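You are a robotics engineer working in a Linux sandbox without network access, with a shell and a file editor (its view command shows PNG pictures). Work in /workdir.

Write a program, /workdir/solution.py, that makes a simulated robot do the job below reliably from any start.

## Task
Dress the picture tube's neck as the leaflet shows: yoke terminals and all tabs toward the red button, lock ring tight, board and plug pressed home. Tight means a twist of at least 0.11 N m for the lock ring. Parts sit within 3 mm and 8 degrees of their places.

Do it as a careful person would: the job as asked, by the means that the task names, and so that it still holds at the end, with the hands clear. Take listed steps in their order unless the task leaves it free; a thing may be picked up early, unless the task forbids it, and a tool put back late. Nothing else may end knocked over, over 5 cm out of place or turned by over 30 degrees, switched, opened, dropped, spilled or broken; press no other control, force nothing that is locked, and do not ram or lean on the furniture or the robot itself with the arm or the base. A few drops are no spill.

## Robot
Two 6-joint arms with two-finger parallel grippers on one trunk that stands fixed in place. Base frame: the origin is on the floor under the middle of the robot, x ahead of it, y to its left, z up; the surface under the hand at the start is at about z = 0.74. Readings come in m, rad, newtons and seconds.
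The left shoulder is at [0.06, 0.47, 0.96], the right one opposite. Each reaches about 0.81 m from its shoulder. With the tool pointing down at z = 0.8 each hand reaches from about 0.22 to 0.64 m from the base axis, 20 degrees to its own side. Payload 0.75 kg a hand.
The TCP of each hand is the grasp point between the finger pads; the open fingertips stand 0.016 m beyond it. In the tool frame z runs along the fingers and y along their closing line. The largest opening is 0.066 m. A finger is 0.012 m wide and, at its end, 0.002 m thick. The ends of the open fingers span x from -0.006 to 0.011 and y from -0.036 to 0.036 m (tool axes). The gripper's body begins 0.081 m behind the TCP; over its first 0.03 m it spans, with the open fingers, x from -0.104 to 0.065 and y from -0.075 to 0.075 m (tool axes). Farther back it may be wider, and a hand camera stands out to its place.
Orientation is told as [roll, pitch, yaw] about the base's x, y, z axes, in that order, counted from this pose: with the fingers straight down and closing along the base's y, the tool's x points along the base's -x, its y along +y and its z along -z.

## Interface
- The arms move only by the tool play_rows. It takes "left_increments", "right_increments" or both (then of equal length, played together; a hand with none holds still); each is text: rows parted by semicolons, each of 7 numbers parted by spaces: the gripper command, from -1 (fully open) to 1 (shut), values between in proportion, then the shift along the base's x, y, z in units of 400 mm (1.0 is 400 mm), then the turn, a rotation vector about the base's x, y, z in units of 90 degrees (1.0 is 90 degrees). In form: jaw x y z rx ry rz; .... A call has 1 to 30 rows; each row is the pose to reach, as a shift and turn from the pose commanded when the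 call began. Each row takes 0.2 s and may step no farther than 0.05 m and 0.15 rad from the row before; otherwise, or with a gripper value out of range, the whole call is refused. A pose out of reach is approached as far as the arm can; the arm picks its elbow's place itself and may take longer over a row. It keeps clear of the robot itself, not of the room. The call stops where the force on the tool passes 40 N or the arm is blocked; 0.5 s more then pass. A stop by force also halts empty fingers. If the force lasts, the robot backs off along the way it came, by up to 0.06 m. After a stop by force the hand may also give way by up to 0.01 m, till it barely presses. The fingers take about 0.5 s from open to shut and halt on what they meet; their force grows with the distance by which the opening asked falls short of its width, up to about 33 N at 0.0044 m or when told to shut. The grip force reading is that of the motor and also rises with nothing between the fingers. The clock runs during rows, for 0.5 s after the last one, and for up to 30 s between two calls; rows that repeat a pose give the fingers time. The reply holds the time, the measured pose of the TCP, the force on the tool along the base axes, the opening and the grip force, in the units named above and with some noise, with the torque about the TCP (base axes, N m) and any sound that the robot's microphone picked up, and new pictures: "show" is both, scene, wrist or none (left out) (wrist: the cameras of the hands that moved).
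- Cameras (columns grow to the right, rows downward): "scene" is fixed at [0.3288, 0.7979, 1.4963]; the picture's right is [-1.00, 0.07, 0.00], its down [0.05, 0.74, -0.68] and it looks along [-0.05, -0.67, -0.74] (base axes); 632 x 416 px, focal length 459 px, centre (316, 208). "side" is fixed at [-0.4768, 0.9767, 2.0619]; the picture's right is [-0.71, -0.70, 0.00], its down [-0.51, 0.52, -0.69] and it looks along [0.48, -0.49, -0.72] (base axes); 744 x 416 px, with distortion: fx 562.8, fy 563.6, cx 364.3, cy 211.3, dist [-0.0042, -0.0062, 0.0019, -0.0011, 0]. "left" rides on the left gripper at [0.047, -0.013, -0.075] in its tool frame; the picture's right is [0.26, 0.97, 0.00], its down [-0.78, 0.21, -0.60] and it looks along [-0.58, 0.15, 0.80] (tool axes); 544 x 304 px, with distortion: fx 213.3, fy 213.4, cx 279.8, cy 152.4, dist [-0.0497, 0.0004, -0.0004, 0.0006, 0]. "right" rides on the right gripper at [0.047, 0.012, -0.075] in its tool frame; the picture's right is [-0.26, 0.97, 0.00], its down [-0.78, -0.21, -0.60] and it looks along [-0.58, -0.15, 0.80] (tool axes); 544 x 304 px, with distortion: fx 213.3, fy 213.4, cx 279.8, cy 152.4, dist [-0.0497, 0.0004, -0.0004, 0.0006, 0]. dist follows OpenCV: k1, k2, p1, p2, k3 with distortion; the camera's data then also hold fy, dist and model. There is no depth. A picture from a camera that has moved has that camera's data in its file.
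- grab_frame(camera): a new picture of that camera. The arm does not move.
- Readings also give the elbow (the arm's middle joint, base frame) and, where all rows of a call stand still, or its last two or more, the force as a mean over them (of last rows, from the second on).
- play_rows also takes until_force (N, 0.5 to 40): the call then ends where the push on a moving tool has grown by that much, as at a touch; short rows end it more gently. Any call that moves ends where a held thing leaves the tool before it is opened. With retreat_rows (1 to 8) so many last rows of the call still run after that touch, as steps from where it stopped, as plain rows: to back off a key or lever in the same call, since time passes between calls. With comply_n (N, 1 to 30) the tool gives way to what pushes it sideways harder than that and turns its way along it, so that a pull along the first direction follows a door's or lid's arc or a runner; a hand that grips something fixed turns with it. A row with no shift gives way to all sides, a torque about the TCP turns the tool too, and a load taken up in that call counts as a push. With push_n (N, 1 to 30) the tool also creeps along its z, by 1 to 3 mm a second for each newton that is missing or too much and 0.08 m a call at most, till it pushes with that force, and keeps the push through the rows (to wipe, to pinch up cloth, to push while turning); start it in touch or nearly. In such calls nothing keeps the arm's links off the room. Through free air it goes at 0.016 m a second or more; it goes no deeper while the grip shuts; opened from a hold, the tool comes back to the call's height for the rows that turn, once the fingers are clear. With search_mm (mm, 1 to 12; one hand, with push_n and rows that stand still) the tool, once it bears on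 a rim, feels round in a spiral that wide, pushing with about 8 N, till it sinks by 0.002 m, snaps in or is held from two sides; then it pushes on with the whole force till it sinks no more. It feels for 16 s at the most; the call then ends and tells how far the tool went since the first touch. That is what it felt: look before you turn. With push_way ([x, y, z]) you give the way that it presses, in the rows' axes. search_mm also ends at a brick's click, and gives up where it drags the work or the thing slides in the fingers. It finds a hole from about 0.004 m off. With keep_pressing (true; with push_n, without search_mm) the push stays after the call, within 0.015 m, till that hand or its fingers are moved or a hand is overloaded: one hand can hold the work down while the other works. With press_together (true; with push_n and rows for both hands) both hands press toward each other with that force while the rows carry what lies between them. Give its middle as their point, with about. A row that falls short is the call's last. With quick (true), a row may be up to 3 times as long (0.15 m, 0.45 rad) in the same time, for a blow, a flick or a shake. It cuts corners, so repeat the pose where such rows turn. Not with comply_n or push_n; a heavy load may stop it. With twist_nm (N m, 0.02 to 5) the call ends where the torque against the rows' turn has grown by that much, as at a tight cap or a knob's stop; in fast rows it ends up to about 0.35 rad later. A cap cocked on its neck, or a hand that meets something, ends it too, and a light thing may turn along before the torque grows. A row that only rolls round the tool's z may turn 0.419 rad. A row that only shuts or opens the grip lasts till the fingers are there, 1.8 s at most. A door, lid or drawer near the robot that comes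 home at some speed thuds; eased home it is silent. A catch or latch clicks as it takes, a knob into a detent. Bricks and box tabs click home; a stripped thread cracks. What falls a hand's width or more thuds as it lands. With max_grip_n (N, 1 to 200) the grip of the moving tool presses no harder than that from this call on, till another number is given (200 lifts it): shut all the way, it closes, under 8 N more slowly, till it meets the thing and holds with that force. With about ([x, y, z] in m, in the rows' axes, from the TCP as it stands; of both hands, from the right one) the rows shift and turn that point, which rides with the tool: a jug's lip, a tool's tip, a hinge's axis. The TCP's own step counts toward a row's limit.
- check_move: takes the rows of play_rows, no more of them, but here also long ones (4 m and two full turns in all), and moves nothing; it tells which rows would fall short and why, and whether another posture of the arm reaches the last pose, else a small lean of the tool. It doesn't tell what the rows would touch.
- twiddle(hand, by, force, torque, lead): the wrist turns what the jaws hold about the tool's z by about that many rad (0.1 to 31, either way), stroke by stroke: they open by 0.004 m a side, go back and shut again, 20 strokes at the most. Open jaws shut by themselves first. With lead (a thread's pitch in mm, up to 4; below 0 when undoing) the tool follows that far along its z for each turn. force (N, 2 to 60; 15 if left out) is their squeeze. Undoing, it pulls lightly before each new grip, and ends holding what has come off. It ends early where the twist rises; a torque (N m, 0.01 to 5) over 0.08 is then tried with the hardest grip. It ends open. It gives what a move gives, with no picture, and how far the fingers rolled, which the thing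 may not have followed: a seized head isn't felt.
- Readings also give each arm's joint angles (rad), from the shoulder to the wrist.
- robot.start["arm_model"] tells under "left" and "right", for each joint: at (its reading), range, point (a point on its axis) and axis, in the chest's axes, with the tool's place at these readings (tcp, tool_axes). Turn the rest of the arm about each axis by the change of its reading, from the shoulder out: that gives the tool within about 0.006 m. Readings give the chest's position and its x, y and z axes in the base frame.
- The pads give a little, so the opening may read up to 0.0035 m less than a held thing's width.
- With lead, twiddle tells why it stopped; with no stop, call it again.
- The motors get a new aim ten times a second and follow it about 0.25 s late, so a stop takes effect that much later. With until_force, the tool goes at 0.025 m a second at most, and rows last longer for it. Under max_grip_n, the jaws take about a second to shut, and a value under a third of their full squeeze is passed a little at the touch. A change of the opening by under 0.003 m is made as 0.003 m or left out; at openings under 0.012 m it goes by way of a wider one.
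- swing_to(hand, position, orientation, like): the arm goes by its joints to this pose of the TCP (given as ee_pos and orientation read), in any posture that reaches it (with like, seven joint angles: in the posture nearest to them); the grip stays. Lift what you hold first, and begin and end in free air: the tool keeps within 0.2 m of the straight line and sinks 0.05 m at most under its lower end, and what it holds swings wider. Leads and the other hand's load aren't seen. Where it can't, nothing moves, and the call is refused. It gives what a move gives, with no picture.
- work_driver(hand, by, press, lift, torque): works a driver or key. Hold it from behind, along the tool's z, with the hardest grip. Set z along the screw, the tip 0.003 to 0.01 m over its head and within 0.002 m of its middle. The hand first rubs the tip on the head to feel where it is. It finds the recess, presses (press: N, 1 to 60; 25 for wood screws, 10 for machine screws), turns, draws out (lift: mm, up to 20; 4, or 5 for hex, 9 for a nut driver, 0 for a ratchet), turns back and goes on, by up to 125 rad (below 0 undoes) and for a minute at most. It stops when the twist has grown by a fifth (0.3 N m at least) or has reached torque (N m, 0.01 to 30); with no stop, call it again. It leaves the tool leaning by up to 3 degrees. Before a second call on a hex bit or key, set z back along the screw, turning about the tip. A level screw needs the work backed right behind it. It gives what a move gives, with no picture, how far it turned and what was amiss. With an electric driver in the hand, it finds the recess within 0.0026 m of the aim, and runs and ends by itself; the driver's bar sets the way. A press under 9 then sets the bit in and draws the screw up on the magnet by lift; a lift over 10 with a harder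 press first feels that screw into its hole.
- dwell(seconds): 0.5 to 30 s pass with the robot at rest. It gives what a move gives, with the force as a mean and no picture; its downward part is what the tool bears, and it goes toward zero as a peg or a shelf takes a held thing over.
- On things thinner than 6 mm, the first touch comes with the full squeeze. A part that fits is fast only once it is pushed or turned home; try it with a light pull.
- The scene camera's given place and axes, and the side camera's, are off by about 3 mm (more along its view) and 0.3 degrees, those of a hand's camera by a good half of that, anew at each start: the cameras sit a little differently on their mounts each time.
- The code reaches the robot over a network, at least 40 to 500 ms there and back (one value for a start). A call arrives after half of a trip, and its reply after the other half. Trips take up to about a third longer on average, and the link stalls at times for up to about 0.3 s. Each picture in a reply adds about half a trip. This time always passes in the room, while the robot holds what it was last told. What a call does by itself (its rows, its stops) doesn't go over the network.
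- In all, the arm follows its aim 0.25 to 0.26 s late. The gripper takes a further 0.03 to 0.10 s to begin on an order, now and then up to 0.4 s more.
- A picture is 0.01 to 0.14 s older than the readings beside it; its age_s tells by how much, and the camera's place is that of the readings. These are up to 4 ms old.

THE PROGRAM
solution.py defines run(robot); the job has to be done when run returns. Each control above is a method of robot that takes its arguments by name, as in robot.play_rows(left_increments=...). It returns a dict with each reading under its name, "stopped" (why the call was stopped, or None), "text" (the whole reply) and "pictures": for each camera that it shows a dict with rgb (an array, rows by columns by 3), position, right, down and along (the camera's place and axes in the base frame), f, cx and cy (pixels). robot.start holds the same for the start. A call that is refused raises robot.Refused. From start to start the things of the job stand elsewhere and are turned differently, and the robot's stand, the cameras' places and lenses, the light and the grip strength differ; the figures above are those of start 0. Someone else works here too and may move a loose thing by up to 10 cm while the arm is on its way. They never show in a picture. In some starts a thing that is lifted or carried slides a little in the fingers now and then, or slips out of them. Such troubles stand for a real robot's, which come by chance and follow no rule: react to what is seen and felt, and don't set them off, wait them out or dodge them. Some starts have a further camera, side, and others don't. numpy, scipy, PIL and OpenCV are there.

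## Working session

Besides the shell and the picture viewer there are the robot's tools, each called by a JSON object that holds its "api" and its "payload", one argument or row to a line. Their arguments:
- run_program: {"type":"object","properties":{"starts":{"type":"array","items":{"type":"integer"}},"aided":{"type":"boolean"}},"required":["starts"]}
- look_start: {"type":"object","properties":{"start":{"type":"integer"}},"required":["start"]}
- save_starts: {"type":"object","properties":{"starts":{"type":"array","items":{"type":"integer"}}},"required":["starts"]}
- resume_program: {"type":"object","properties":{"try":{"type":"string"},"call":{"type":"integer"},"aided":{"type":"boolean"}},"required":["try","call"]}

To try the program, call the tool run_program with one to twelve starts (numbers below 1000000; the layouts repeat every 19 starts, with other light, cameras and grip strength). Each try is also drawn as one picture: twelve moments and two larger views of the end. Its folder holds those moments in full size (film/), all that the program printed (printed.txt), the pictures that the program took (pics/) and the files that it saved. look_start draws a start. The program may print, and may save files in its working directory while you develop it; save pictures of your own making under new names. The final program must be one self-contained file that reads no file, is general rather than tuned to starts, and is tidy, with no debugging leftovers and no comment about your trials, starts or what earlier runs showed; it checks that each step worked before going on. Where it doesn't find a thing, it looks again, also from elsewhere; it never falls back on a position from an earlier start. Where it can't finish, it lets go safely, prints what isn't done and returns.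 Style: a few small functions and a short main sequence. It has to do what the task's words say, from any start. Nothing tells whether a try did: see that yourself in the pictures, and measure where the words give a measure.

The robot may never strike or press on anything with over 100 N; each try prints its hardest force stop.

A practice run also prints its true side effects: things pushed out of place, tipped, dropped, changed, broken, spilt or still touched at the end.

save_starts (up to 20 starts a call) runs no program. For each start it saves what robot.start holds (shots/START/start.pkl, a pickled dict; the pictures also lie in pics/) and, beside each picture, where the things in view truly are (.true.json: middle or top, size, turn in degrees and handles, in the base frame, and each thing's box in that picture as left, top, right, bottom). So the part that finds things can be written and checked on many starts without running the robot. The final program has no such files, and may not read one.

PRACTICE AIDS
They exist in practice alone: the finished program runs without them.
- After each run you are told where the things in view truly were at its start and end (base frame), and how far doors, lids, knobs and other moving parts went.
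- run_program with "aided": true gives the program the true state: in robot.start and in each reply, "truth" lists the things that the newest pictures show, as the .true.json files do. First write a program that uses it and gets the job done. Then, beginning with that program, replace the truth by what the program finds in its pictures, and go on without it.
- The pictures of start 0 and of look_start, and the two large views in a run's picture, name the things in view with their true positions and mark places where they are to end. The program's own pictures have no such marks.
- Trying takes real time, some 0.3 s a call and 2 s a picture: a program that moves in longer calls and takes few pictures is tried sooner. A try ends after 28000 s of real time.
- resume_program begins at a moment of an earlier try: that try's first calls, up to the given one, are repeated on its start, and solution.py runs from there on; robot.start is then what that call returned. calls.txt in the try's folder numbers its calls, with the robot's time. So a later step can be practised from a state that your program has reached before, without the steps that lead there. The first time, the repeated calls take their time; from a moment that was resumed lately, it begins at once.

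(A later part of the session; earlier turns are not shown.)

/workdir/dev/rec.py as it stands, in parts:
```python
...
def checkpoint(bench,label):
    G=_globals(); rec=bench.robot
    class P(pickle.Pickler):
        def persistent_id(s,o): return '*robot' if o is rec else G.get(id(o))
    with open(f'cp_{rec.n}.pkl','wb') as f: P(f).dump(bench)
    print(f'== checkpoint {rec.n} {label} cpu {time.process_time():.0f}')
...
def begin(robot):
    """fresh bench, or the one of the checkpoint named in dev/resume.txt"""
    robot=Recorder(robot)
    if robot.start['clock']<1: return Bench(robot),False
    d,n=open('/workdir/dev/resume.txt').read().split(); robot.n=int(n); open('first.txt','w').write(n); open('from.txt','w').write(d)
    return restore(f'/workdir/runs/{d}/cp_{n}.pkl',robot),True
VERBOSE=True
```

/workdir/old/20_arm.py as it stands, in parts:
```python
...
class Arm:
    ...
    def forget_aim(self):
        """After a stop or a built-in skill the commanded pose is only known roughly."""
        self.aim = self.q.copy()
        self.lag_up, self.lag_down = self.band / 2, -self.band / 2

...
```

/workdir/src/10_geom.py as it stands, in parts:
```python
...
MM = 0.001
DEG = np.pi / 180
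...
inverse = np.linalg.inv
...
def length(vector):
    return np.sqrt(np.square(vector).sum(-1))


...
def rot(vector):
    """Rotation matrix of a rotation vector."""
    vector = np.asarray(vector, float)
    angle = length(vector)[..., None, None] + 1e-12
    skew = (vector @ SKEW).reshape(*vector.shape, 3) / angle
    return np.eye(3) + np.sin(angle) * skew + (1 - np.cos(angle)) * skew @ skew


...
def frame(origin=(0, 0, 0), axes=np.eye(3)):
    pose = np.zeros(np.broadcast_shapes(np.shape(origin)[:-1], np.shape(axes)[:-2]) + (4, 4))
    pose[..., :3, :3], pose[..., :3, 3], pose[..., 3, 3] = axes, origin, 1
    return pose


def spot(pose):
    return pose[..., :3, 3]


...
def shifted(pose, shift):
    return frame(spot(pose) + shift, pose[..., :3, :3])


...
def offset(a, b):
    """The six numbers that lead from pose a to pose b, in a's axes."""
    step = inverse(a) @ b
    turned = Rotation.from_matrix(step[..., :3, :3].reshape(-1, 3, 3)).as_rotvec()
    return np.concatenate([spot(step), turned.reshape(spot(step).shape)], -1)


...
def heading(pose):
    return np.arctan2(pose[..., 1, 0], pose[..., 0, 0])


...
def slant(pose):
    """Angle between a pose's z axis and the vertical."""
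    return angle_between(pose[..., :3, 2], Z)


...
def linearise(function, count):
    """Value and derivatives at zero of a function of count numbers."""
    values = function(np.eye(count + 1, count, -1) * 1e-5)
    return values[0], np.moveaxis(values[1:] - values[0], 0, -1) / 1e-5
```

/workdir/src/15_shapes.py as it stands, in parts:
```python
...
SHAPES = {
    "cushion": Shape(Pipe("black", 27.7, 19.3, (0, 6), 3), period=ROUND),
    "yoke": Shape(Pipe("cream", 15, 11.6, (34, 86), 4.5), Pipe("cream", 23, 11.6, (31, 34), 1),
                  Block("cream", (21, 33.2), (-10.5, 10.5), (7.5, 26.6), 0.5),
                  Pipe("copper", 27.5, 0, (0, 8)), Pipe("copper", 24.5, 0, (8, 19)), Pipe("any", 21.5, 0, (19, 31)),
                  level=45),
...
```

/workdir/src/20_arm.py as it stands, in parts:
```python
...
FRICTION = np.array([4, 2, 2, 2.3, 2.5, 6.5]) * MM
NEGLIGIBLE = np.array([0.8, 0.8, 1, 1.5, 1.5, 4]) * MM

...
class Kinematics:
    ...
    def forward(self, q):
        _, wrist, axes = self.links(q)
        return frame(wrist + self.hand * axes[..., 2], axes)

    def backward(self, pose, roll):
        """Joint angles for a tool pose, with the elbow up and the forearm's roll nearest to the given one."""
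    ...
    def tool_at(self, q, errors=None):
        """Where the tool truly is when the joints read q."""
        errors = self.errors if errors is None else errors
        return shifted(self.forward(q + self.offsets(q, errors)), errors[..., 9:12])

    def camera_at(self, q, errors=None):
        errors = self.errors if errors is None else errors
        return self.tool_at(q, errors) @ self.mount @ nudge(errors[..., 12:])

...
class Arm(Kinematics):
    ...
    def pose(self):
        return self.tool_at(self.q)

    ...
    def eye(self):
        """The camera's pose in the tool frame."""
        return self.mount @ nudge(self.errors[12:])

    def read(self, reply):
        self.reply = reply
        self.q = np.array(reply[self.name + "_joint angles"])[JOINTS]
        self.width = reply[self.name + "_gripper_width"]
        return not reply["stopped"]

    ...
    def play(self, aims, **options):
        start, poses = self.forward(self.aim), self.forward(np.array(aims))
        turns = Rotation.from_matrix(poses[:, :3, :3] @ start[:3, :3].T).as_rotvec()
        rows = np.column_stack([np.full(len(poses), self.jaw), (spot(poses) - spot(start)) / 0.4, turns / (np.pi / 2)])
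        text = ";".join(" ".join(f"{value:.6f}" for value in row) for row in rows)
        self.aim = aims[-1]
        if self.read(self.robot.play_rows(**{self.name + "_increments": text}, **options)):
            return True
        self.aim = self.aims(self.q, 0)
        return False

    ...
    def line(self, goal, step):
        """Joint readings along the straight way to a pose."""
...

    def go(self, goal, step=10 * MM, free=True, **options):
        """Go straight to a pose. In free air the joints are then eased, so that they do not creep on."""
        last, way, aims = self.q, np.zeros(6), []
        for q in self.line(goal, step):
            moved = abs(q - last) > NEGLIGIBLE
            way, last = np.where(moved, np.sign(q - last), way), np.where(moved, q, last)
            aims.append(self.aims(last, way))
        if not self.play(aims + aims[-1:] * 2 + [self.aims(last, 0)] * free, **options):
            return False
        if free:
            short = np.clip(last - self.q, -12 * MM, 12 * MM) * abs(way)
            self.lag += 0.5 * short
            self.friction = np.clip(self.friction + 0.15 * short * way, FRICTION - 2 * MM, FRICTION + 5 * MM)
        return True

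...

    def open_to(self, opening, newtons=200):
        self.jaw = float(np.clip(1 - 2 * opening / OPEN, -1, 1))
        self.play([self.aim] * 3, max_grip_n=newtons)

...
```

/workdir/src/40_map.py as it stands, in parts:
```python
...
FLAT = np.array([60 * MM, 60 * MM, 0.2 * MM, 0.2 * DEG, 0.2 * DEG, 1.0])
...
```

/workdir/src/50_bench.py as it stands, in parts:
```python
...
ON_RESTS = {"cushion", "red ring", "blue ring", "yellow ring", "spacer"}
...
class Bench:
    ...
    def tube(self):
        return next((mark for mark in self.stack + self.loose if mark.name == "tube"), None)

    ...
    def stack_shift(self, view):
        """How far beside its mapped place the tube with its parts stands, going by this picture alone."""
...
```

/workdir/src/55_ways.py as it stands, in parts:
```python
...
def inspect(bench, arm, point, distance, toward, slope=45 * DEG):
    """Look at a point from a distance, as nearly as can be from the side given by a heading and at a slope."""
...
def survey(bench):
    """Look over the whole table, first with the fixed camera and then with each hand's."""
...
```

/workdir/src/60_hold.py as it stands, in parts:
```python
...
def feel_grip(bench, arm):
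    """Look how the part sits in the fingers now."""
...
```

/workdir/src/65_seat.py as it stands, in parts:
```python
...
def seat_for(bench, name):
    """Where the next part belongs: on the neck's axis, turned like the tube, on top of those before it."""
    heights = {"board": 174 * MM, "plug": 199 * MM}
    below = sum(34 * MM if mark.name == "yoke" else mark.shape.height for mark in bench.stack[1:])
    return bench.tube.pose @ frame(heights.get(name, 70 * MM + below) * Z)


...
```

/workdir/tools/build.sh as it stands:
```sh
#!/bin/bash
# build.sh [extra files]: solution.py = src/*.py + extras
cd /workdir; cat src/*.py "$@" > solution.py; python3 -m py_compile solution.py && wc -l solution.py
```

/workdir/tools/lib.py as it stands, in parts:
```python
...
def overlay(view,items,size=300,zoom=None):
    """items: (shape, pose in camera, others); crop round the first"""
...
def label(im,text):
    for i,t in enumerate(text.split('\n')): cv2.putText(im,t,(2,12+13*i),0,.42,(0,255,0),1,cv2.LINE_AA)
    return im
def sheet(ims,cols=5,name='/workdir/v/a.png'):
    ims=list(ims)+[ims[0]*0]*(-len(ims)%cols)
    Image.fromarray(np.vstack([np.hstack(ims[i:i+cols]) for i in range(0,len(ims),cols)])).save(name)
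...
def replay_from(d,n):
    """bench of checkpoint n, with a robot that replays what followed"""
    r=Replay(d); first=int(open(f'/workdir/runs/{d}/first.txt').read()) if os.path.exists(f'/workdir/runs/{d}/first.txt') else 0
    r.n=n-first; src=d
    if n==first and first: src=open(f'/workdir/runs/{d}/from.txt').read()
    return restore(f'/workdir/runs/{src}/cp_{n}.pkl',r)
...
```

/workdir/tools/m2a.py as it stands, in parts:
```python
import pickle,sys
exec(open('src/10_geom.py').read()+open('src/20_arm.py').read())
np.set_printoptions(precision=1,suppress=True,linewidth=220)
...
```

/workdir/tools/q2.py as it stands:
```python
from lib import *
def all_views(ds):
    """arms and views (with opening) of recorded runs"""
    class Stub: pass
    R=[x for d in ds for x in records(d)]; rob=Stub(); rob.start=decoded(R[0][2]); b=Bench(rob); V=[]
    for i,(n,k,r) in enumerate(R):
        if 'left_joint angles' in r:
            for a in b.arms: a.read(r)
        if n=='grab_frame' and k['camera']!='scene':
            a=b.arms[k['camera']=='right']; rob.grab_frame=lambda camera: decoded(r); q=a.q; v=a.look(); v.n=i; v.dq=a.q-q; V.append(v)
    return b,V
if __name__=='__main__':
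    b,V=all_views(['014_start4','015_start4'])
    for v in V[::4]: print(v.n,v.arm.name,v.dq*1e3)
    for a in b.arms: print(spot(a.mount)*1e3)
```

```bash
cd /workdir
python3 - <<'E'
p='src/20_arm.py'; s=open(p).read()
s=s.replace('''        self.aim = self.aims(self.q, 0)
        return False''','''        self.aim = self.q
        return False''')
s=s.replace('''    def go(self, goal, step=10 * MM, free=True, **options):
        """Go straight to a pose. In free air the joints are then eased, so that they do not creep on."""
        last, way, aims = self.q, np.zeros(6), []
        for q in self.line(goal, step):
''','''    def go(self, goal, step=10 * MM, **options):
        """Go straight to a pose."""
        return self.follow(self.line(goal, step), **options)

    def follow(self, path, free=True, **options):
        """Go by way of these joint readings. In free air the joints are then eased, so that they do not creep on."""
        last, way, aims = self.q, np.zeros(6), []
        for q in path:
''')
s=s.replace('''    def open_to(''','''    def trim(self, goal, tolerance, **options):
        """Bring the held part nearer to a pose. A joint that moves also scatters, so only those move that it pays to."""
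        def plan(moving):
            step = -np.linalg.lstsq(np.vstack([slopes * moving, 10 * np.eye(6)]), np.append(errors, np.zeros(6)), rcond=None)[0]
            return np.square(errors + slopes @ step).sum() + np.square(slopes * moving * SCATTER).sum(), step

        errors, slopes = linearise(lambda step: offset(goal, self.tool_at(self.q + step) @ self.grip) / tolerance, 6)
        step = min(map(plan, np.array(list(itertools.product((0, 1), repeat=6)))), key=lambda found: found[0])[1]
        self.wanted = self.q + step  # dev
        return self.follow([self.q + step / 2, self.q + step], **options)

    def open_to(''')
s=s.replace("NEGLIGIBLE =","SCATTER = np.array([1.2, 1.6, 1.6, 1.2, 1.2, 3]) * MM\nNEGLIGIBLE =")
open(p,'w').write(s)
E
cat > dev/x2.py <<'E'

def experiment(*a): pass
TOL=np.array([.3*MM,.3*MM,1*MM,1*DEG,1*DEG,1.5*DEG])
def run(robot):
    global VERBOSE; VERBOSE=False
    bench,_=begin(robot); arm=bench.arms[0]; name=arm.held
    seat=seat_for(bench,name); mouth=bench.stack[2].pose[2,3]+SHAPES['yoke'].height-seat[2,3]
    for dx,dy in ((0,0),(1,0),(0,1),(-1,0),(0,-1)):
        print('---- offset',dx,dy)
        t=lambda h: shifted(seat_for(bench,name),[dx*MM,dy*MM,mouth+h*MM])
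        arm.go(t(5)@inverse(arm.grip),3*MM); h=4
        for i in range(14):
            g=arm.grip; shift=bench.stack_shift(feel_grip(bench,arm))
            miss=offset(shifted(t(0),shift),arm.pose@arm.grip)
            print(f'  h {h:.0f} miss',miss*[1e3,1e3,1e3,57,57,57],'shift',shift*1e3,'piv %.1f'%(offset(inverse(g),inverse(arm.grip))[4]*57),arm.reply['left_force'],(arm.wanted-q0)*1e3 if i else '',(arm.q-arm.wanted)*1e3 if i else '')
            if miss[2]<-5*MM or h<-9: break
            if length(miss[:2])<.55*MM or i>9 or h<-1: h-=2
            q0=arm.q; arm.trim(shifted(t(h),shift),TOL)
E
tools/build.sh dev/rec.py dev/x2.py; echo "016_start4 130" > dev/resume.txt
```

```text
1369 solution.py
```

{"api": "resume_program", "payload": {
  "try": "016_start4",
  "call": 130
}}

```text
start 4: the program ran to its end; ended at 352 s after 118 calls; force stops 0; side effects: pt ring1 is still touched; picture: runs/018_start4/film.png
truly, at the start (base frame, m): rubber cushion middle [0.285, 0.36, 0.759], turned -90.0 degrees; deflection yoke middle [0.426, 0.416, 0.791], turned 31.0 degrees; magnet ring middle [0.365, -0.11, 0.758], turned -90.0 degrees; magnet ring middle [0.29, 0.44, 0.758], turned 90.0 degrees; spacer ring middle [0.37, 0.515, 0.757], turned -90.0 degrees; magnet ring middle [0.28, -0.035, 0.758], turned -90.0 degrees; magnet ring middle [0.28, 0.515, 0.758], turned -90.0 degrees; spacer ring middle [0.285, 0.04, 0.757], turned -90.0 degrees; magnet ring middle [0.29, -0.11, 0.758], turned 90.0 degrees; magnet ring middle [0.365, -0.035, 0.758], turned -90.0 degrees; lock ring middle [0.37, 0.04, 0.754], turned -90.0 degrees; neck board middle [0.437, 0.005, 0.76], turned 132.0 degrees; spark gap plug middle [0.38, -0.143, 0.754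], turned -82.0 degrees; picture tube middle [0.375, 0.2, 0.841], turned -90.0 degrees; tube job board middle [0.44, 0.2, 0.752], turned -90.0 degrees; tube leaflet middle [0.601, 0.2, 0.881], turned -90.0 degrees
truly, at the end (base frame, m): rubber cushion middle [0.375, 0.2, 0.821], turned 130.0 degrees; deflection yoke middle [0.373, 0.201, 0.867], turned -90.0 degrees; magnet ring middle [0.365, -0.11, 0.758], turned -90.0 degrees; magnet ring middle [0.371, 0.199, 0.91], turned -92.0 degrees; spacer ring middle [0.37, 0.515, 0.757], turned -90.0 degrees; magnet ring middle [0.28, -0.035, 0.758], turned -90.0 degrees; magnet ring middle [0.28, 0.515, 0.758], turned -90.0 degrees; spacer ring middle [0.285, 0.04, 0.757], turned -90.0 degrees; magnet ring middle [0.29, -0.11, 0.758], turned 90.0 degrees; magnet ring middle [0.365, -0.035, 0.758], turned -90.0 degrees; lock ring middle [0.37, 0.04, 0.754], turned -90.0 degrees; neck board middle [0.437, 0.005, 0.76], turned 132.0 degrees; spark gap plug middle [0.38, -0.143, 0.754], turned -82.0 degrees; picture tube middle [0.375, 0.2, 0.841], turned -90.0 degrees; tube job board middle [0.44, 0.2, 0.752], turned -90.0 degrees; tube leaflet middle [0.601, 0.2, 0.881], turned -90.0 degrees
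.   0.   4.44 0.  ] [-0.19 -0.36 -0.35  0.42  6.32 -0.3 ]
  h 0 miss [-0.48  0.76 -0.11 -0.42 -0.52 -0.03] shift [-0.06 -0.09  0.32] piv 0.4 [0.9, 0.8, -0.7] [ 0.    0.    0.    0.   -5.73  0.  ] [ 0.53  0.52 -0.5   0.74 -2.01  0.56]
  h 0 miss [-0.56  0.92  0.34 -0.39 -0.51 -0.15] shift [-0.09  0.05 -0.01] piv 0.0 [0.7, -1.5, 0.1] [ 0.    0.    0.   -1.88  4.02  0.  ] [-0.03 -0.31  0.03  2.   -4.14 -0.1 ]
  h 0 miss [ 0.91 -0.33 -0.04 -0.85 -0.91  0.08] shift [-0.11 -0.05 -0.1 ] piv -0.1 [-1.6, 2.2, -1.6] [ 0.    0.    0.   -2.38  4.9   0.  ] [-0.29 -0.11  0.03  3.21  4.08 -0.44]
  h -2 miss [-0.01  0.4  -0.76 -0.96 -0.87 -0.24] shift [0.04 0.08 0.02] piv -0.3 [-2.9, 0.3, -0.9] [ 0.    5.2   0.   -1.89 -5.68  0.  ] [-0.58 -2.36 -0.52  2.02 -0.32 -0.63]
  h -4 miss [ 0.19 -0.57 -4.56 -1.07 -1.6   0.72] shift [-0.14 -0.04 -0.29] piv 0.1 [-2.1, 0.2, -1.2] [ 0.    7.14  0.   -1.95  0.    4.25] [-0.46  2.15 -0.35  0.19  3.39  0.23]
  h -6 miss [-0.91  0.68 -6.96  0.94  0.01  0.03] shift [-0.48  0.26 -0.51] piv 0.7 [-2.6, 1.1, -2.3] [  0.   -12.    27.61   4.42 -45.53 -17.49] [-1.94  3.33  0.52  5.47 -5.14 -8.99]
---- offset 0 -1
  h 4 miss [ 0.17  0.21  3.69 -0.8   0.51 -2.66] shift [-0.09  0.23 -0.01] piv -0.3 [1.9, -2.0, -1.7]  
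  h 2 miss [-0.75 -0.71  3.11 -0.25  0.04  0.38] shift [-0.05  0.02  0.09] piv 0.1 [1.1, 0.9, 0.0] [ 0.    3.39  0.   -3.21  0.   48.22] [-0.26 -1.59 -0.37 -4.68 -1.44 -3.71]
  h 2 miss [-0.24 -0.46  2.6  -0.26  0.01  1.08] shift [ 0.12 -0.05  0.2 ] piv 0.1 [1.0, -0.8, 0.2] [ 0.    2.66  0.    6.66  0.   -9.08] [ 0.22 -1.3  -0.96 -4.32  2.14  4.52]
  h 0 miss [ 0.71  0.2  -1.47 -0.84 -0.51  0.72] shift [ 0.2  -0.07  0.09] piv -0.2 [2.6, -2.2, -1.6] [  0.     6.48   0.     3.65  -1.85 -16.84] [-0.07  3.82 -1.05  3.33  3.19  0.1 ]
  h 0 miss [-0.14 -0.39  1.73 -0.58 -0.14  0.53] shift [-0.21  0.07  0.11] piv 0.1 [1.5, -0.1, -1.3] [ 0.   -4.46  0.   -3.57  0.   -6.15] [ 0.23 -3.82  0.97 -1.99  0.33  6.03]
  h -2 miss [ 1.26 -0.83 -0.99 -1.7  -0.9  -0.1 ] shift [-0.05  0.08 -0.13] piv -0.8 [-2.3, 1.7, -2.0] [ 0.    9.2   0.    2.68 -2.61 -7.12] [-0.22 -1.94  0.02  0.69  5.8  -0.14]
  h -4 miss [-0.07  0.2  -3.94  0.27  0.17  0.7 ] shift [ 0.34 -0.13 -0.08] piv 2.1 [-0.1, -0.9, -0.2] [ 0.    8.07  0.    0.   -9.24  0.  ] [-0.35 -0.82 -1.82  0.29  2.94 -0.57]
  h -6 miss [-0.94  0.77 -5.67  0.35  0.97 -0.76] shift [-0.12  0.13 -0.3 ] piv 0.7 [0.8, 0.8, -0.8] [  0.     4.98   0.     0.     0.   -11.53] [ 0.65 -0.08  0.47 -1.5  -4.8  -1.81]
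```

```bash
cd /workdir; cat runs/018_start4/printed.txt | sed 's/  */ /g' | head -42
```

```text
---- offset 0 0
 h 4 miss [ 0.82 1.23 5.76 -0.17 -0.4 -0.7 ] shift [0. 0.18 0.12] piv -0.1 [-0.3, -0.4, -0.7] 
 h 4 miss [-0.09 -0.47 3.43 -0.38 -0.43 -1.16] shift [-0.15 0.26 -0.12] piv 0.3 [1.9, -1.5, -0.1] [ 0. 3.82 0. -10.18 0. 16.41] [-0.01 1.74 0.55 -2.09 0.62 -1.71]
 h 2 miss [ 0.56 1.43 3.34 0.14 -0.61 -1.08] shift [-0.11 0.27 0.03] piv 0.1 [-1.1, 1.3, -0.4] [ 0. 3.59 0. 1.95 -2. 14.35] [-0.17 -3.55 -0.09 9.53 -0.14 -8.07]
 h 2 miss [-0.1 -1.72 1.77 -0.73 -0.96 2.1 ] shift [0.15 0.23 0.13] piv -0.2 [-3.3, 4.0, -1.2] [ 0. 2.64 0. -10.12 1.65 18.51] [-0.33 0.9 -1.25 -8.53 5.77 8.52]
 h 2 miss [-0.78 0.05 2.7 -0.5 -0.28 -0.98] shift [-0.06 0.16 -0.21] piv 0.2 [-0.3, 1.7, -1.5] [ 0. 0. 0. 9.8 -5.06 -39.87] [-0.12 -0. -0.68 -1.68 -0.73 -0.62]
 h 2 miss [ 0.14 1.18 2.42 -0.02 -0.62 -0.43] shift [0.08 0.39 0.14] piv 0.0 [-0.2, -0.3, 0.0] [ 0. 0. 0. 2.37 3. 13.29] [-1.24 -0.89 1.09 8.22 -4.08 -5.18]
 h 2 miss [ 0.01 -1.09 2.63 -0.67 -1.07 -0.46] shift [ 0.02 0.19 -0.27] piv -0.3 [-1.5, 1.6, -0.8] [ 0. 0. 0. -6.81 3.01 7.46] [ 0.19 1.18 -1.51 -4.44 4.24 8.52]
 h 2 miss [-0.11 -0.81 1.97 -0.61 -1.05 -0.48] shift [0.37 0.11 0.19] piv -0.0 [-2.5, 3.1, -1.0] [ 0. 1.83 0. 5.09 -4.02 0. ] [-0.3 -0.37 -0.48 -4.48 1.58 -0.22]
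 h 2 miss [-0.78 2.07 2.47 0.19 -0.94 -0.16] shift [-0.19 0.01 0.27] piv 0.0 [2.2, -2.8, 0.8] [ 0. 0. 0. 4.24 -2.28 0. ] [-0.02 -0.78 0.32 10.07 -6.79 -6.63]
 h 2 miss [ 0.95 -1.1 2.08 -0.79 -1.71 -0.26] shift [0.31 0.28 0.03] piv -0.4 [-1.4, 0.6, -1.1] [ 0. 0. 0. -7.49 9.22 0. ] [-1.56 0.17 -0.38 -0.26 5.56 -1.27]
 h 2 miss [-1.16 0.79 2.91 -0.13 -1.18 -0.35] shift [-0.31 0.17 -0.13] piv 0.2 [-1.0, 0.7, -0.2] [ 0. 0. 0. 1.59 -7.17 -3.99] [ 0.72 -0.02 0.1 0.34 -4.41 5.31]
 h 0 miss [ 0.24 -0.04 -1.4 -0.43 -1.58 2.26] shift [ 0.11 0.09 -0.18] piv 0.4 [0.3, -1.0, -0.5] [0. 5.82 0. 0. 5.53 0. ] [-0.28 2.59 0.11 0.63 1.17 -0.54]
 h -2 miss [ 0.44 0.13 -1.51 -0.73 -1.03 0.14] shift [ 0.36 -0.17 0.1 ] piv 0.1 [1.1, -0.9, -1.6] [ 0. 0. 0. 0. 0. -39.87] [-0.13 -0.13 -0.83 3.05 0.51 -3.49]
 h -4 miss [-1.1 0.06 -3.97 1.11 0.82 -1.25] shift [-0.07 -0.12 -0.19] piv 2.7 [0.7, 0.0, -0.8] [ 0. 5.94 0. -2.25 -2.64 0. ] [-0.07 -1.16 0.58 -2.16 -2.28 0.45]
---- offset 1 0
 h 4 miss [-1.44 -0.62 6.23 -2.6 -1.62 -0.96] shift [-0.15 -0.05 0.02] piv -3.2 [2.6, -1.4, 0.7] 
 h 4 miss [ 0.41 -0. 2.9 -0.07 -0.26 0.17] shift [0.14 0.13 0.05] piv 0.2 [2.9, -2.0, -0.3] [ 0. -24.43 49.41 8.69 -71.78 13.94] [-0.04 3.29 -0.24 0.66 0.16 4.63]
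 h 2 miss [ 0.63 -0.19 2.76 -0.07 -0.31 1.29] shift [ 0.11 0.12 -0.02] piv 0.1 [-0.3, -1.0, -0.8] [ 0. 2.4 0. -1.86 -2.12 0. ] [-0.02 -2.43 0.45 1.96 3.34 -0.38]
 h 2 miss [ 0.27 0.53 2.28 -0.16 0.29 -0.79] shift [-0.04 0.07 0.11] piv 0.2 [1.1, -1.0, 0.3] [ 0. 2.26 0. 0. -3.44 -24.86] [ 0.31 -1.69 0.18 2.38 0.75 2.27]
 h 2 miss [ 0.01 -0.42 2.58 -0.36 -0.33 0.39] shift [0.09 0.16 0.1 ] piv -0.5 [0.1, -0.1, -1.7] [ 0. 0. 0. -4.37 0. 18.51] [-0.62 -0.14 0.18 -0.84 0.17 -3.75]
 h 0 miss [ 0.53 -0.06 0.34 -0.78 -0.85 0.8 ] shift [0.19 0. 0.28] piv -0.4 [1.9, 0.1, -1.0] [ 0. 6.47 0. 2.12 -2.76 -7.32] [ 0.56 -0.92 -0.49 0.38 2.03 1.96]
 h -2 miss [ 0.11 -0.52 -0.32 -1.4 -1.23 0.1 ] shift [ 0.11 -0.02 -0.13] piv -0.6 [0.1, 1.1, -0.1] [ 0. 5.79 0. -1.53 -3.48 -10.82] [-0.1 -2.14 0.35 -1.43 0.39 1.89]
 h -4 miss [-1.43 0.64 -6.89 4.12 4.49 1.86] shift [-0.3 0.14 -0.22] piv 6.3 [1.4, -0.3, -0.9] [ 0. -8.3 31.01 3.19 -51.87 0. ] [ 0.45 -0.07 2.62 -2.55 -2.63 1.92]
---- offset 0 1
 h 4 miss [ 0.34 -0.97 7.32 -3.91 -3.1 -2.54] shift [-0.07 -0.34 -0.5 ] piv -4.9 [0.9, 0.7, -0.7] 
 h 4 miss [-0.71 1.67 4.61 -0.14 -0.41 -0.71] shift [-0.1 -0.06 0.27] piv -0.1 [2.5, -1.6, 0.7] [ 0. -37.76 74.95 3.66 -116.59 40.35] [ 0.91 2.96 -6.37 2.19 1.33 1.34]
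 h 4 miss [ 0.14 -0.16 4.42 -0.49 -0.85 0.43] shift [-0.05 0.05 0.23] piv -0.1 [0.4, 0.2, -1.1] [ 0. 0. 0. -6.08 7.7 13.13] [-0.27 -0.86 0.59 -0.04 0.1 2.62]
 h 2 miss [ 1.43 0.18 0.19 -0.95 -1.68 0.64] shift [ 0.19 -0.26 0.28] piv -0.3 [-2.0, -0.1, -1.1] [ 0. 5.88 0. 0. -2.32 -7.94] [ -0.85 5.42 -1.12 10.24 3.49 -12.9 ]
 h 2 miss [-0.63 2.28 2.81 -0.31 -0.32 -1.41] shift [-0.06 0.04 0.29] piv 0.4 [1.9, -2.7, -0.8] [ 0. -4.31 0. -6.34 -4.11 -8.88] [-0.08 -2.25 1.11 8.29 -7.12 -4.23]
 h 2 miss [ 0.7 -0.57 2.05 -0.85 -1.28 0.29] shift [-0.1 0.31 0.02] piv -0.3 [1.5, 0.0, -2.4] [ 0. 0. 0. -9.75 9.24 27.82] [-0.75 -0.17 1.7 1.52 2.08 -4.11]
 h 2 miss [-0.22 1.1 2.74 -0.11 -0.7 -0.18] shift [0.11 0.12 0.08] piv 0.4 [3.1, -3.1, 0.0] [ 0. 0. 0. 0. -4.6 -6.85] [-0.14 0.32 -0.99 5.29 -3.72 -1.94]
 h 2 miss [ 0.29 -1.51 2.29 -1.09 -0.9 0.11] shift [-0.01 0.3 -0.1 ] piv -0.3 [1.2, 0.3, -0.9] [ 0. 0. 0. -4.77 4.17 0. ] [-0.14 -1.32 1.39 -5.99 5.15 0.97]
 h 2 miss [ 0.01 1.37 2.75 0.1 -0.73 0.23] shift [ 0.02 0.18 -0.08] piv 0.4 [2.0, -2.5, -1.1] [ 0. 0. 0. 6.29 -5.91 -5.47] [ 0.03 0.85 -0.37 7.06 -3.81 3.03]
 h 2 miss [ 0.75 -1.27 2.49 -1.05 -1.16 1.8 ] shift [-0. 0.36 -0.1 ] piv -0.5 [-0.1, 1.0, -2.1] [ 0. 0. 0. -6.95 4.16 -3.23] [-0.06 -1.3 0.31 -3.77 6.93 5.16]
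 h 2 miss [-0.17 0.28 2.76 -0.65 -0.41 0.61] shift [-0.1 -0.02 0.36] piv 0.3 [-0.8, 1.3, -1.5] [ 0. 1.89 0. 3.92 -7.27 -29.97] [ 0.89 -1.8 -0.81 0.48 -0.27 6.73]
 h 0 miss [ 0.27 -0.43 -0.22 -1.75 -1.05 -0.17] shift [0.16 0.08 0.07] piv -0.7 [-0.4, 0.8, -1.8] [ 0. 6.45 0. 0. 0. -9.87] [ 1.34 1.69 0.15 -6.64 -0.01 3.92]
 h -2 miss [-0.48 -0.4 -1.86 -0.14 0.63 1.28] shift [ 0.09 0.09 -0.13] piv 0.5 [-1.2, 0.6, -1.3] [ 0. -12.18 29.13 1.91 -47.95 5.91] [ 0.67 -1.78 1.74 -5.8 -1.04 8.79]
 h -4 miss [ 0.7 -0.17 -3.03 -0.26 0.24 0.81] shift [-0.06 0.01 -0.55] piv 0.1 [-4.4, 3.4, -1.8] [ 0. 5.02 0. 4.82 0. -17.4 ] [-0.56 -2.53 -0.81 3.76 6.82 -0.73]
---- offset -1 0
 h 4 miss [-0.07 -0.14 6.32 -0.36 0.61 -3.32] shift [ 0.02 -0. 0.13] piv 0.0 [0.7, -0.9, -1.1] 
 h 2 miss [ 1.41 0.24 1.4 0.25 -0.76 0.44] shift [-0. 0.27 0.22] piv 0.3 [-2.3, 1.9, -1.5] [ 0. 10.72 0. -0. -2.52 50.15] [-0.7 0. 0.17 7.05 5.98 -8.62]
```

```bash
cd /workdir/tools; python3 - <<'E'
from lib import *
b=replay_from('018_start4',130); arm=b.arms[0]; R=b.robot.R; cmd=arm.forward(arm.aim); q0=arm.q; rows=[]
for i,(n,k,r) in enumerate(R[1:]):
    if n!='play_rows': continue
    a=np.array([list(map(float,x.split())) for x in k['left_increments'].split(';')])
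    P=frame(spot(cmd)+a[:,1:4]*.4,rot(a[:,4:]*np.pi/2)@cmd[:3,:3]); cmd=P[-1]; A=arm.backward(P,q0[3])
    arm.read(r); q=arm.q; nx=R[i+2] if i+2<len(R) else None
    rows.append((q0,A[-2],A[-1],q)); q0=q
rows=np.array(rows); np.save('../v/rows.npy',rows)
for j in (1,3,4):
    print('joint',j,'before,peak,final,after (rel. first)'); base=rows[1,0,j]
    print(' | '.join(' '.join(f'{v:.0f}' for v in (r[:,j]-base)*1e3) for r in rows[1:16]))
    d=np.sign(rows[:,3,j]-rows[:,0,j])*(abs(rows[:,3,j]-rows[:,0,j])>.002)
    for s in(1,-1): print('  dir',s,'peak-after',((rows[:,1,j]-rows[:,3,j])[d==s]*1e3).round(0))
    print('  stuck peak-after',((rows[:,1,j]-rows[:,3,j])[d==0]*1e3).round(0))
E
```

```text
joint 1 before,peak,final,after (rel. first)
0 -2 -11 7 | 7 1 -7 7 | 7 1 -7 9 | 9 -6 -6 9 | 9 -6 -6 9 | 9 -7 -7 9 | 9 4 -4 10 | 10 -4 -4 10 | 10 -5 -5 10 | 10 -5 -5 10 | 10 10 1 19 | 19 2 2 19 | 19 16 8 22 | 22 21 13 28 | 28 -2 7 24
  dir 1 peak-after [ -7.  -9.  -8.  -9.  -6.  -7.  -5.  -4.  -4. -10. -10.  -7.  -6.  -7.  -4.  -7.  -9.  -4.  -4.  -4.]
  dir -1 peak-after [-26. -28. -23. -26. -26. -16. -26. -24. -28. -27. -23.]
  stuck peak-after [ -6. -15. -15. -16.  -6. -14. -15. -15. -17.  -6.  -5. -15. -15. -18. -18. -17. -16.  -6.  -6. -15. -15.  -4. -16. -16. -16. -16. -16.  -6.  -6.]
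joint 3 before,peak,final,after (rel. first)
0 -13 -7 -12 | -12 1 -5 0 | 0 -15 -10 -19 | -19 -1 -4 -7 | -7 -1 -4 0 | 0 -8 -7 -10 | -10 -3 -4 -10 | -10 -0 -2 4 | 4 -5 -4 -5 | -5 -2 -2 -1 | -1 -2 -2 -1 | -1 -2 -2 2 | 2 -1 -1 -5 | -5 4 3 2 | 2 -20 -20 -24
  dir 1 peak-after [10.  1.  6. -1. -4. -1. -4.  2.  3. -1.  3.  4. -7. -6. -3.  1.  1.  8. -1. -2.  2.  3.]
  dir -1 peak-after [-1.  4.  2.  0.  4.  4.  4.  5.  3. -4.  4.  3.  8.  7.  3.  2.  3. -1.  3.  4.]
  stuck peak-after [ 7. -1.  1.  7.  6. -6.  4.  3.  2.  4.  3.  1. -1. -1. -1.  7.  3.  4.]
joint 4 before,peak,final,after (rel. first)
0 -2 -2 2 | 2 -5 -3 -2 | -2 1 -1 5 | 5 -4 -3 0 | 0 1 0 0 | 0 2 1 7 | 7 -2 -1 3 | 3 -3 -2 -5 | -5 4 4 10 | 10 -2 -1 -2 | -2 4 3 5 | 5 3 3 5 | 5 0 1 2 | 2 4 3 5 | 5 60 59 57
  dir 1 peak-after [ -4.  -4.  -5.  -6.  -1.  -1.   3.  -4.  -2.  -0.  -8.  -3.  -5.  -7.  -3. -10.  -0.  -8.   1.  -6.  -6.  -6.  -7.   6.  -1.  -8.]
  dir -1 peak-after [-7. -3. -4. -5.  2.  0. -2. -1. -5. -6. -5. -3. -5.  1.  2. -1. -3. -3. -5. -2. -3. -4. -5. -0.  3. -9.  0.]
  stuck peak-after [ 1. -2. -3. -7.  0. -3.  0.]
```

```bash
cd /workdir
cd tools; cat > q3.py <<'E'
from q2 import *
def calibrated(d,n):
    b=replay_from(d,n); b2,V=all_views([d])
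    for a,a2 in zip(b.arms,b2.arms): a2.errors=a.errors; a2.mount=a.mount
    for v in V: v.pose=v.arm.camera_at(v.q)
    return b,V
if __name__=='__main__':
    ims=[]
    for d,n in(('016_start4',130),('016_start0',136)):
        b,V=calibrated(d,n); print([(m.name,spot(m.pose)*1e3,len(m.sightings)) for m in b.stack],[v.n for v in V])
        T=b.tube.pose; Yk=T@frame(76*MM*Z)
        for v in (V[16],V[17],V[19]):
            c=inverse(v.pose); ims.append(label(overlay(v,[(SHAPES['tube'],c@T,[])],470),str(v.n)))
        v=[v for v in V if v.n<=111][-1]; c=inverse(v.pose)
        ims.append(label(overlay(v,[(SHAPES['yoke'],c@Yk,[(SHAPES['tube'],c@T)]),(SHAPES['tube'],c@T,[(SHAPES['yoke'],c@Yk)])],470,85),str(v.n)))
    sheet(ims,4)
E
python3 q3.py
```

```text
[('tube', array([372.86, 199.48, 748.06]), 20), ('cushion', array([373.32, 198.98, 816.28]), 2), ('yoke', array([372.12, 199.41, 827.57]), 2)] [6, 8, 10, 12, 14, 16, 18, 20, 23, 25, 27, 29, 31, 33, 35, 37, 40, 42, 45, 49, 51, 53, 59, 62, 67, 71, 74, 81, 86, 89, 96, 99, 102, 104, 111, 116, 121, 125, 128, 130]
[('tube', array([427.22, 148.43, 748.48]), 18), ('cushion', array([428.25, 148.42, 816.5 ]), 1), ('yoke', array([429.03, 148.78, 825.31]), 3)] [6, 8, 10, 12, 14, 16, 18, 20, 23, 25, 27, 29, 31, 33, 35, 37, 40, 42, 45, 49, 52, 54, 59, 63, 67, 72, 74, 81, 85, 88, 97, 100, 102, 104, 111, 115, 122, 130, 133, 136]
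```

View /workdir/v/a.png

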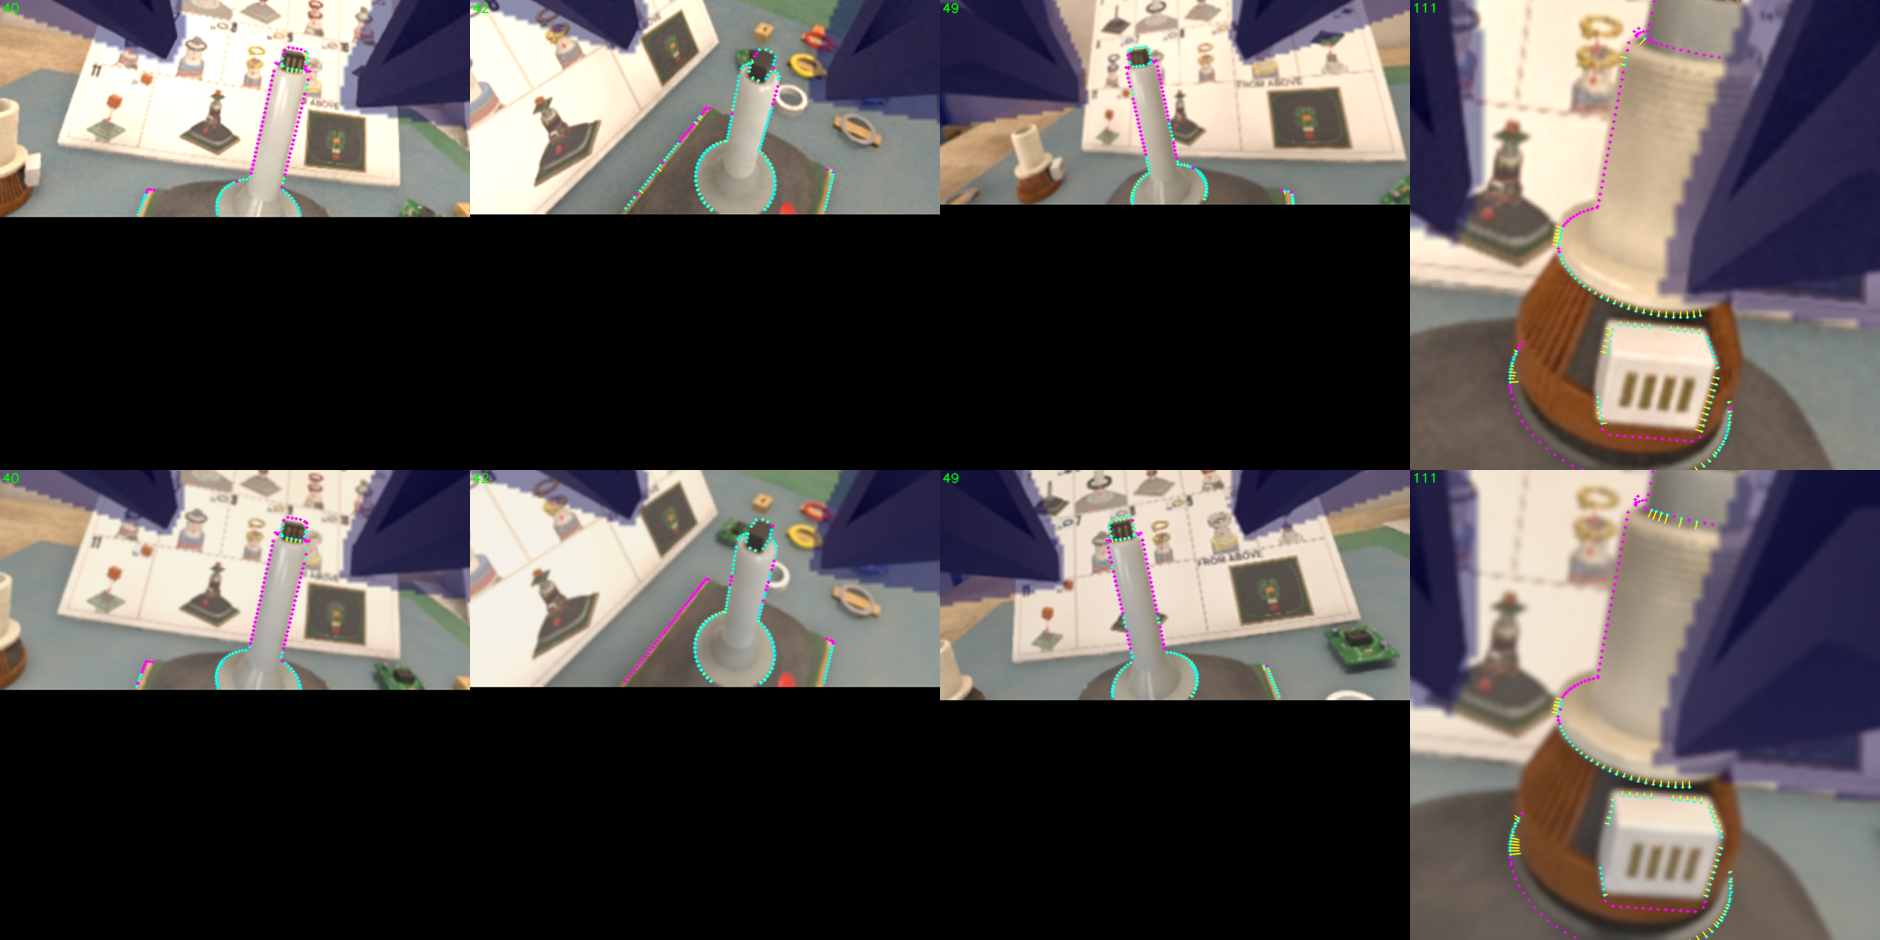

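```bash
cd /workdir; cat > dev/c1.py <<'E'

def experiment(*a): pass
def run(robot):
    global VERBOSE; VERBOSE=False
    bench,_=begin(robot); survey(bench)
    for arm in bench.arms:
        marks=[m for m in bench.loose if (m.pose[1,3]>bench.tube.pose[1,3])==(arm.name=='left') and (m.name not in ON_RESTS or m.name in('cushion','spacer','red ring'))]
        for side,slope in((0.3,60),(1.2,55),(1.6,35),(2.3,45),(-1,65)):
            inspect(bench,arm,spot(bench.tube.pose)+.15*Z,.15,np.pi+arm.side*side,slope*DEG)
        for m in marks:
            for side,slope in((0,35),(1.5,45),(3,75),(-1.5,45)) if m.name not in ON_RESTS else ((0,35),(1.5,70)):
                inspect(bench,arm,m.middle,.15 if m.name=='yoke' else .13,np.pi+arm.side*side,slope*DEG)
    checkpoint(bench,'end')
    for m in bench.loose+bench.stack: print(m.name,spot(m.pose)*1e3,round(heading(m.pose)/DEG),round(slant(m.pose)/DEG),len(m.sightings),m.spread is FLAT)
E
tools/build.sh dev/rec.py dev/c1.py
```

```text
1365 solution.py
```

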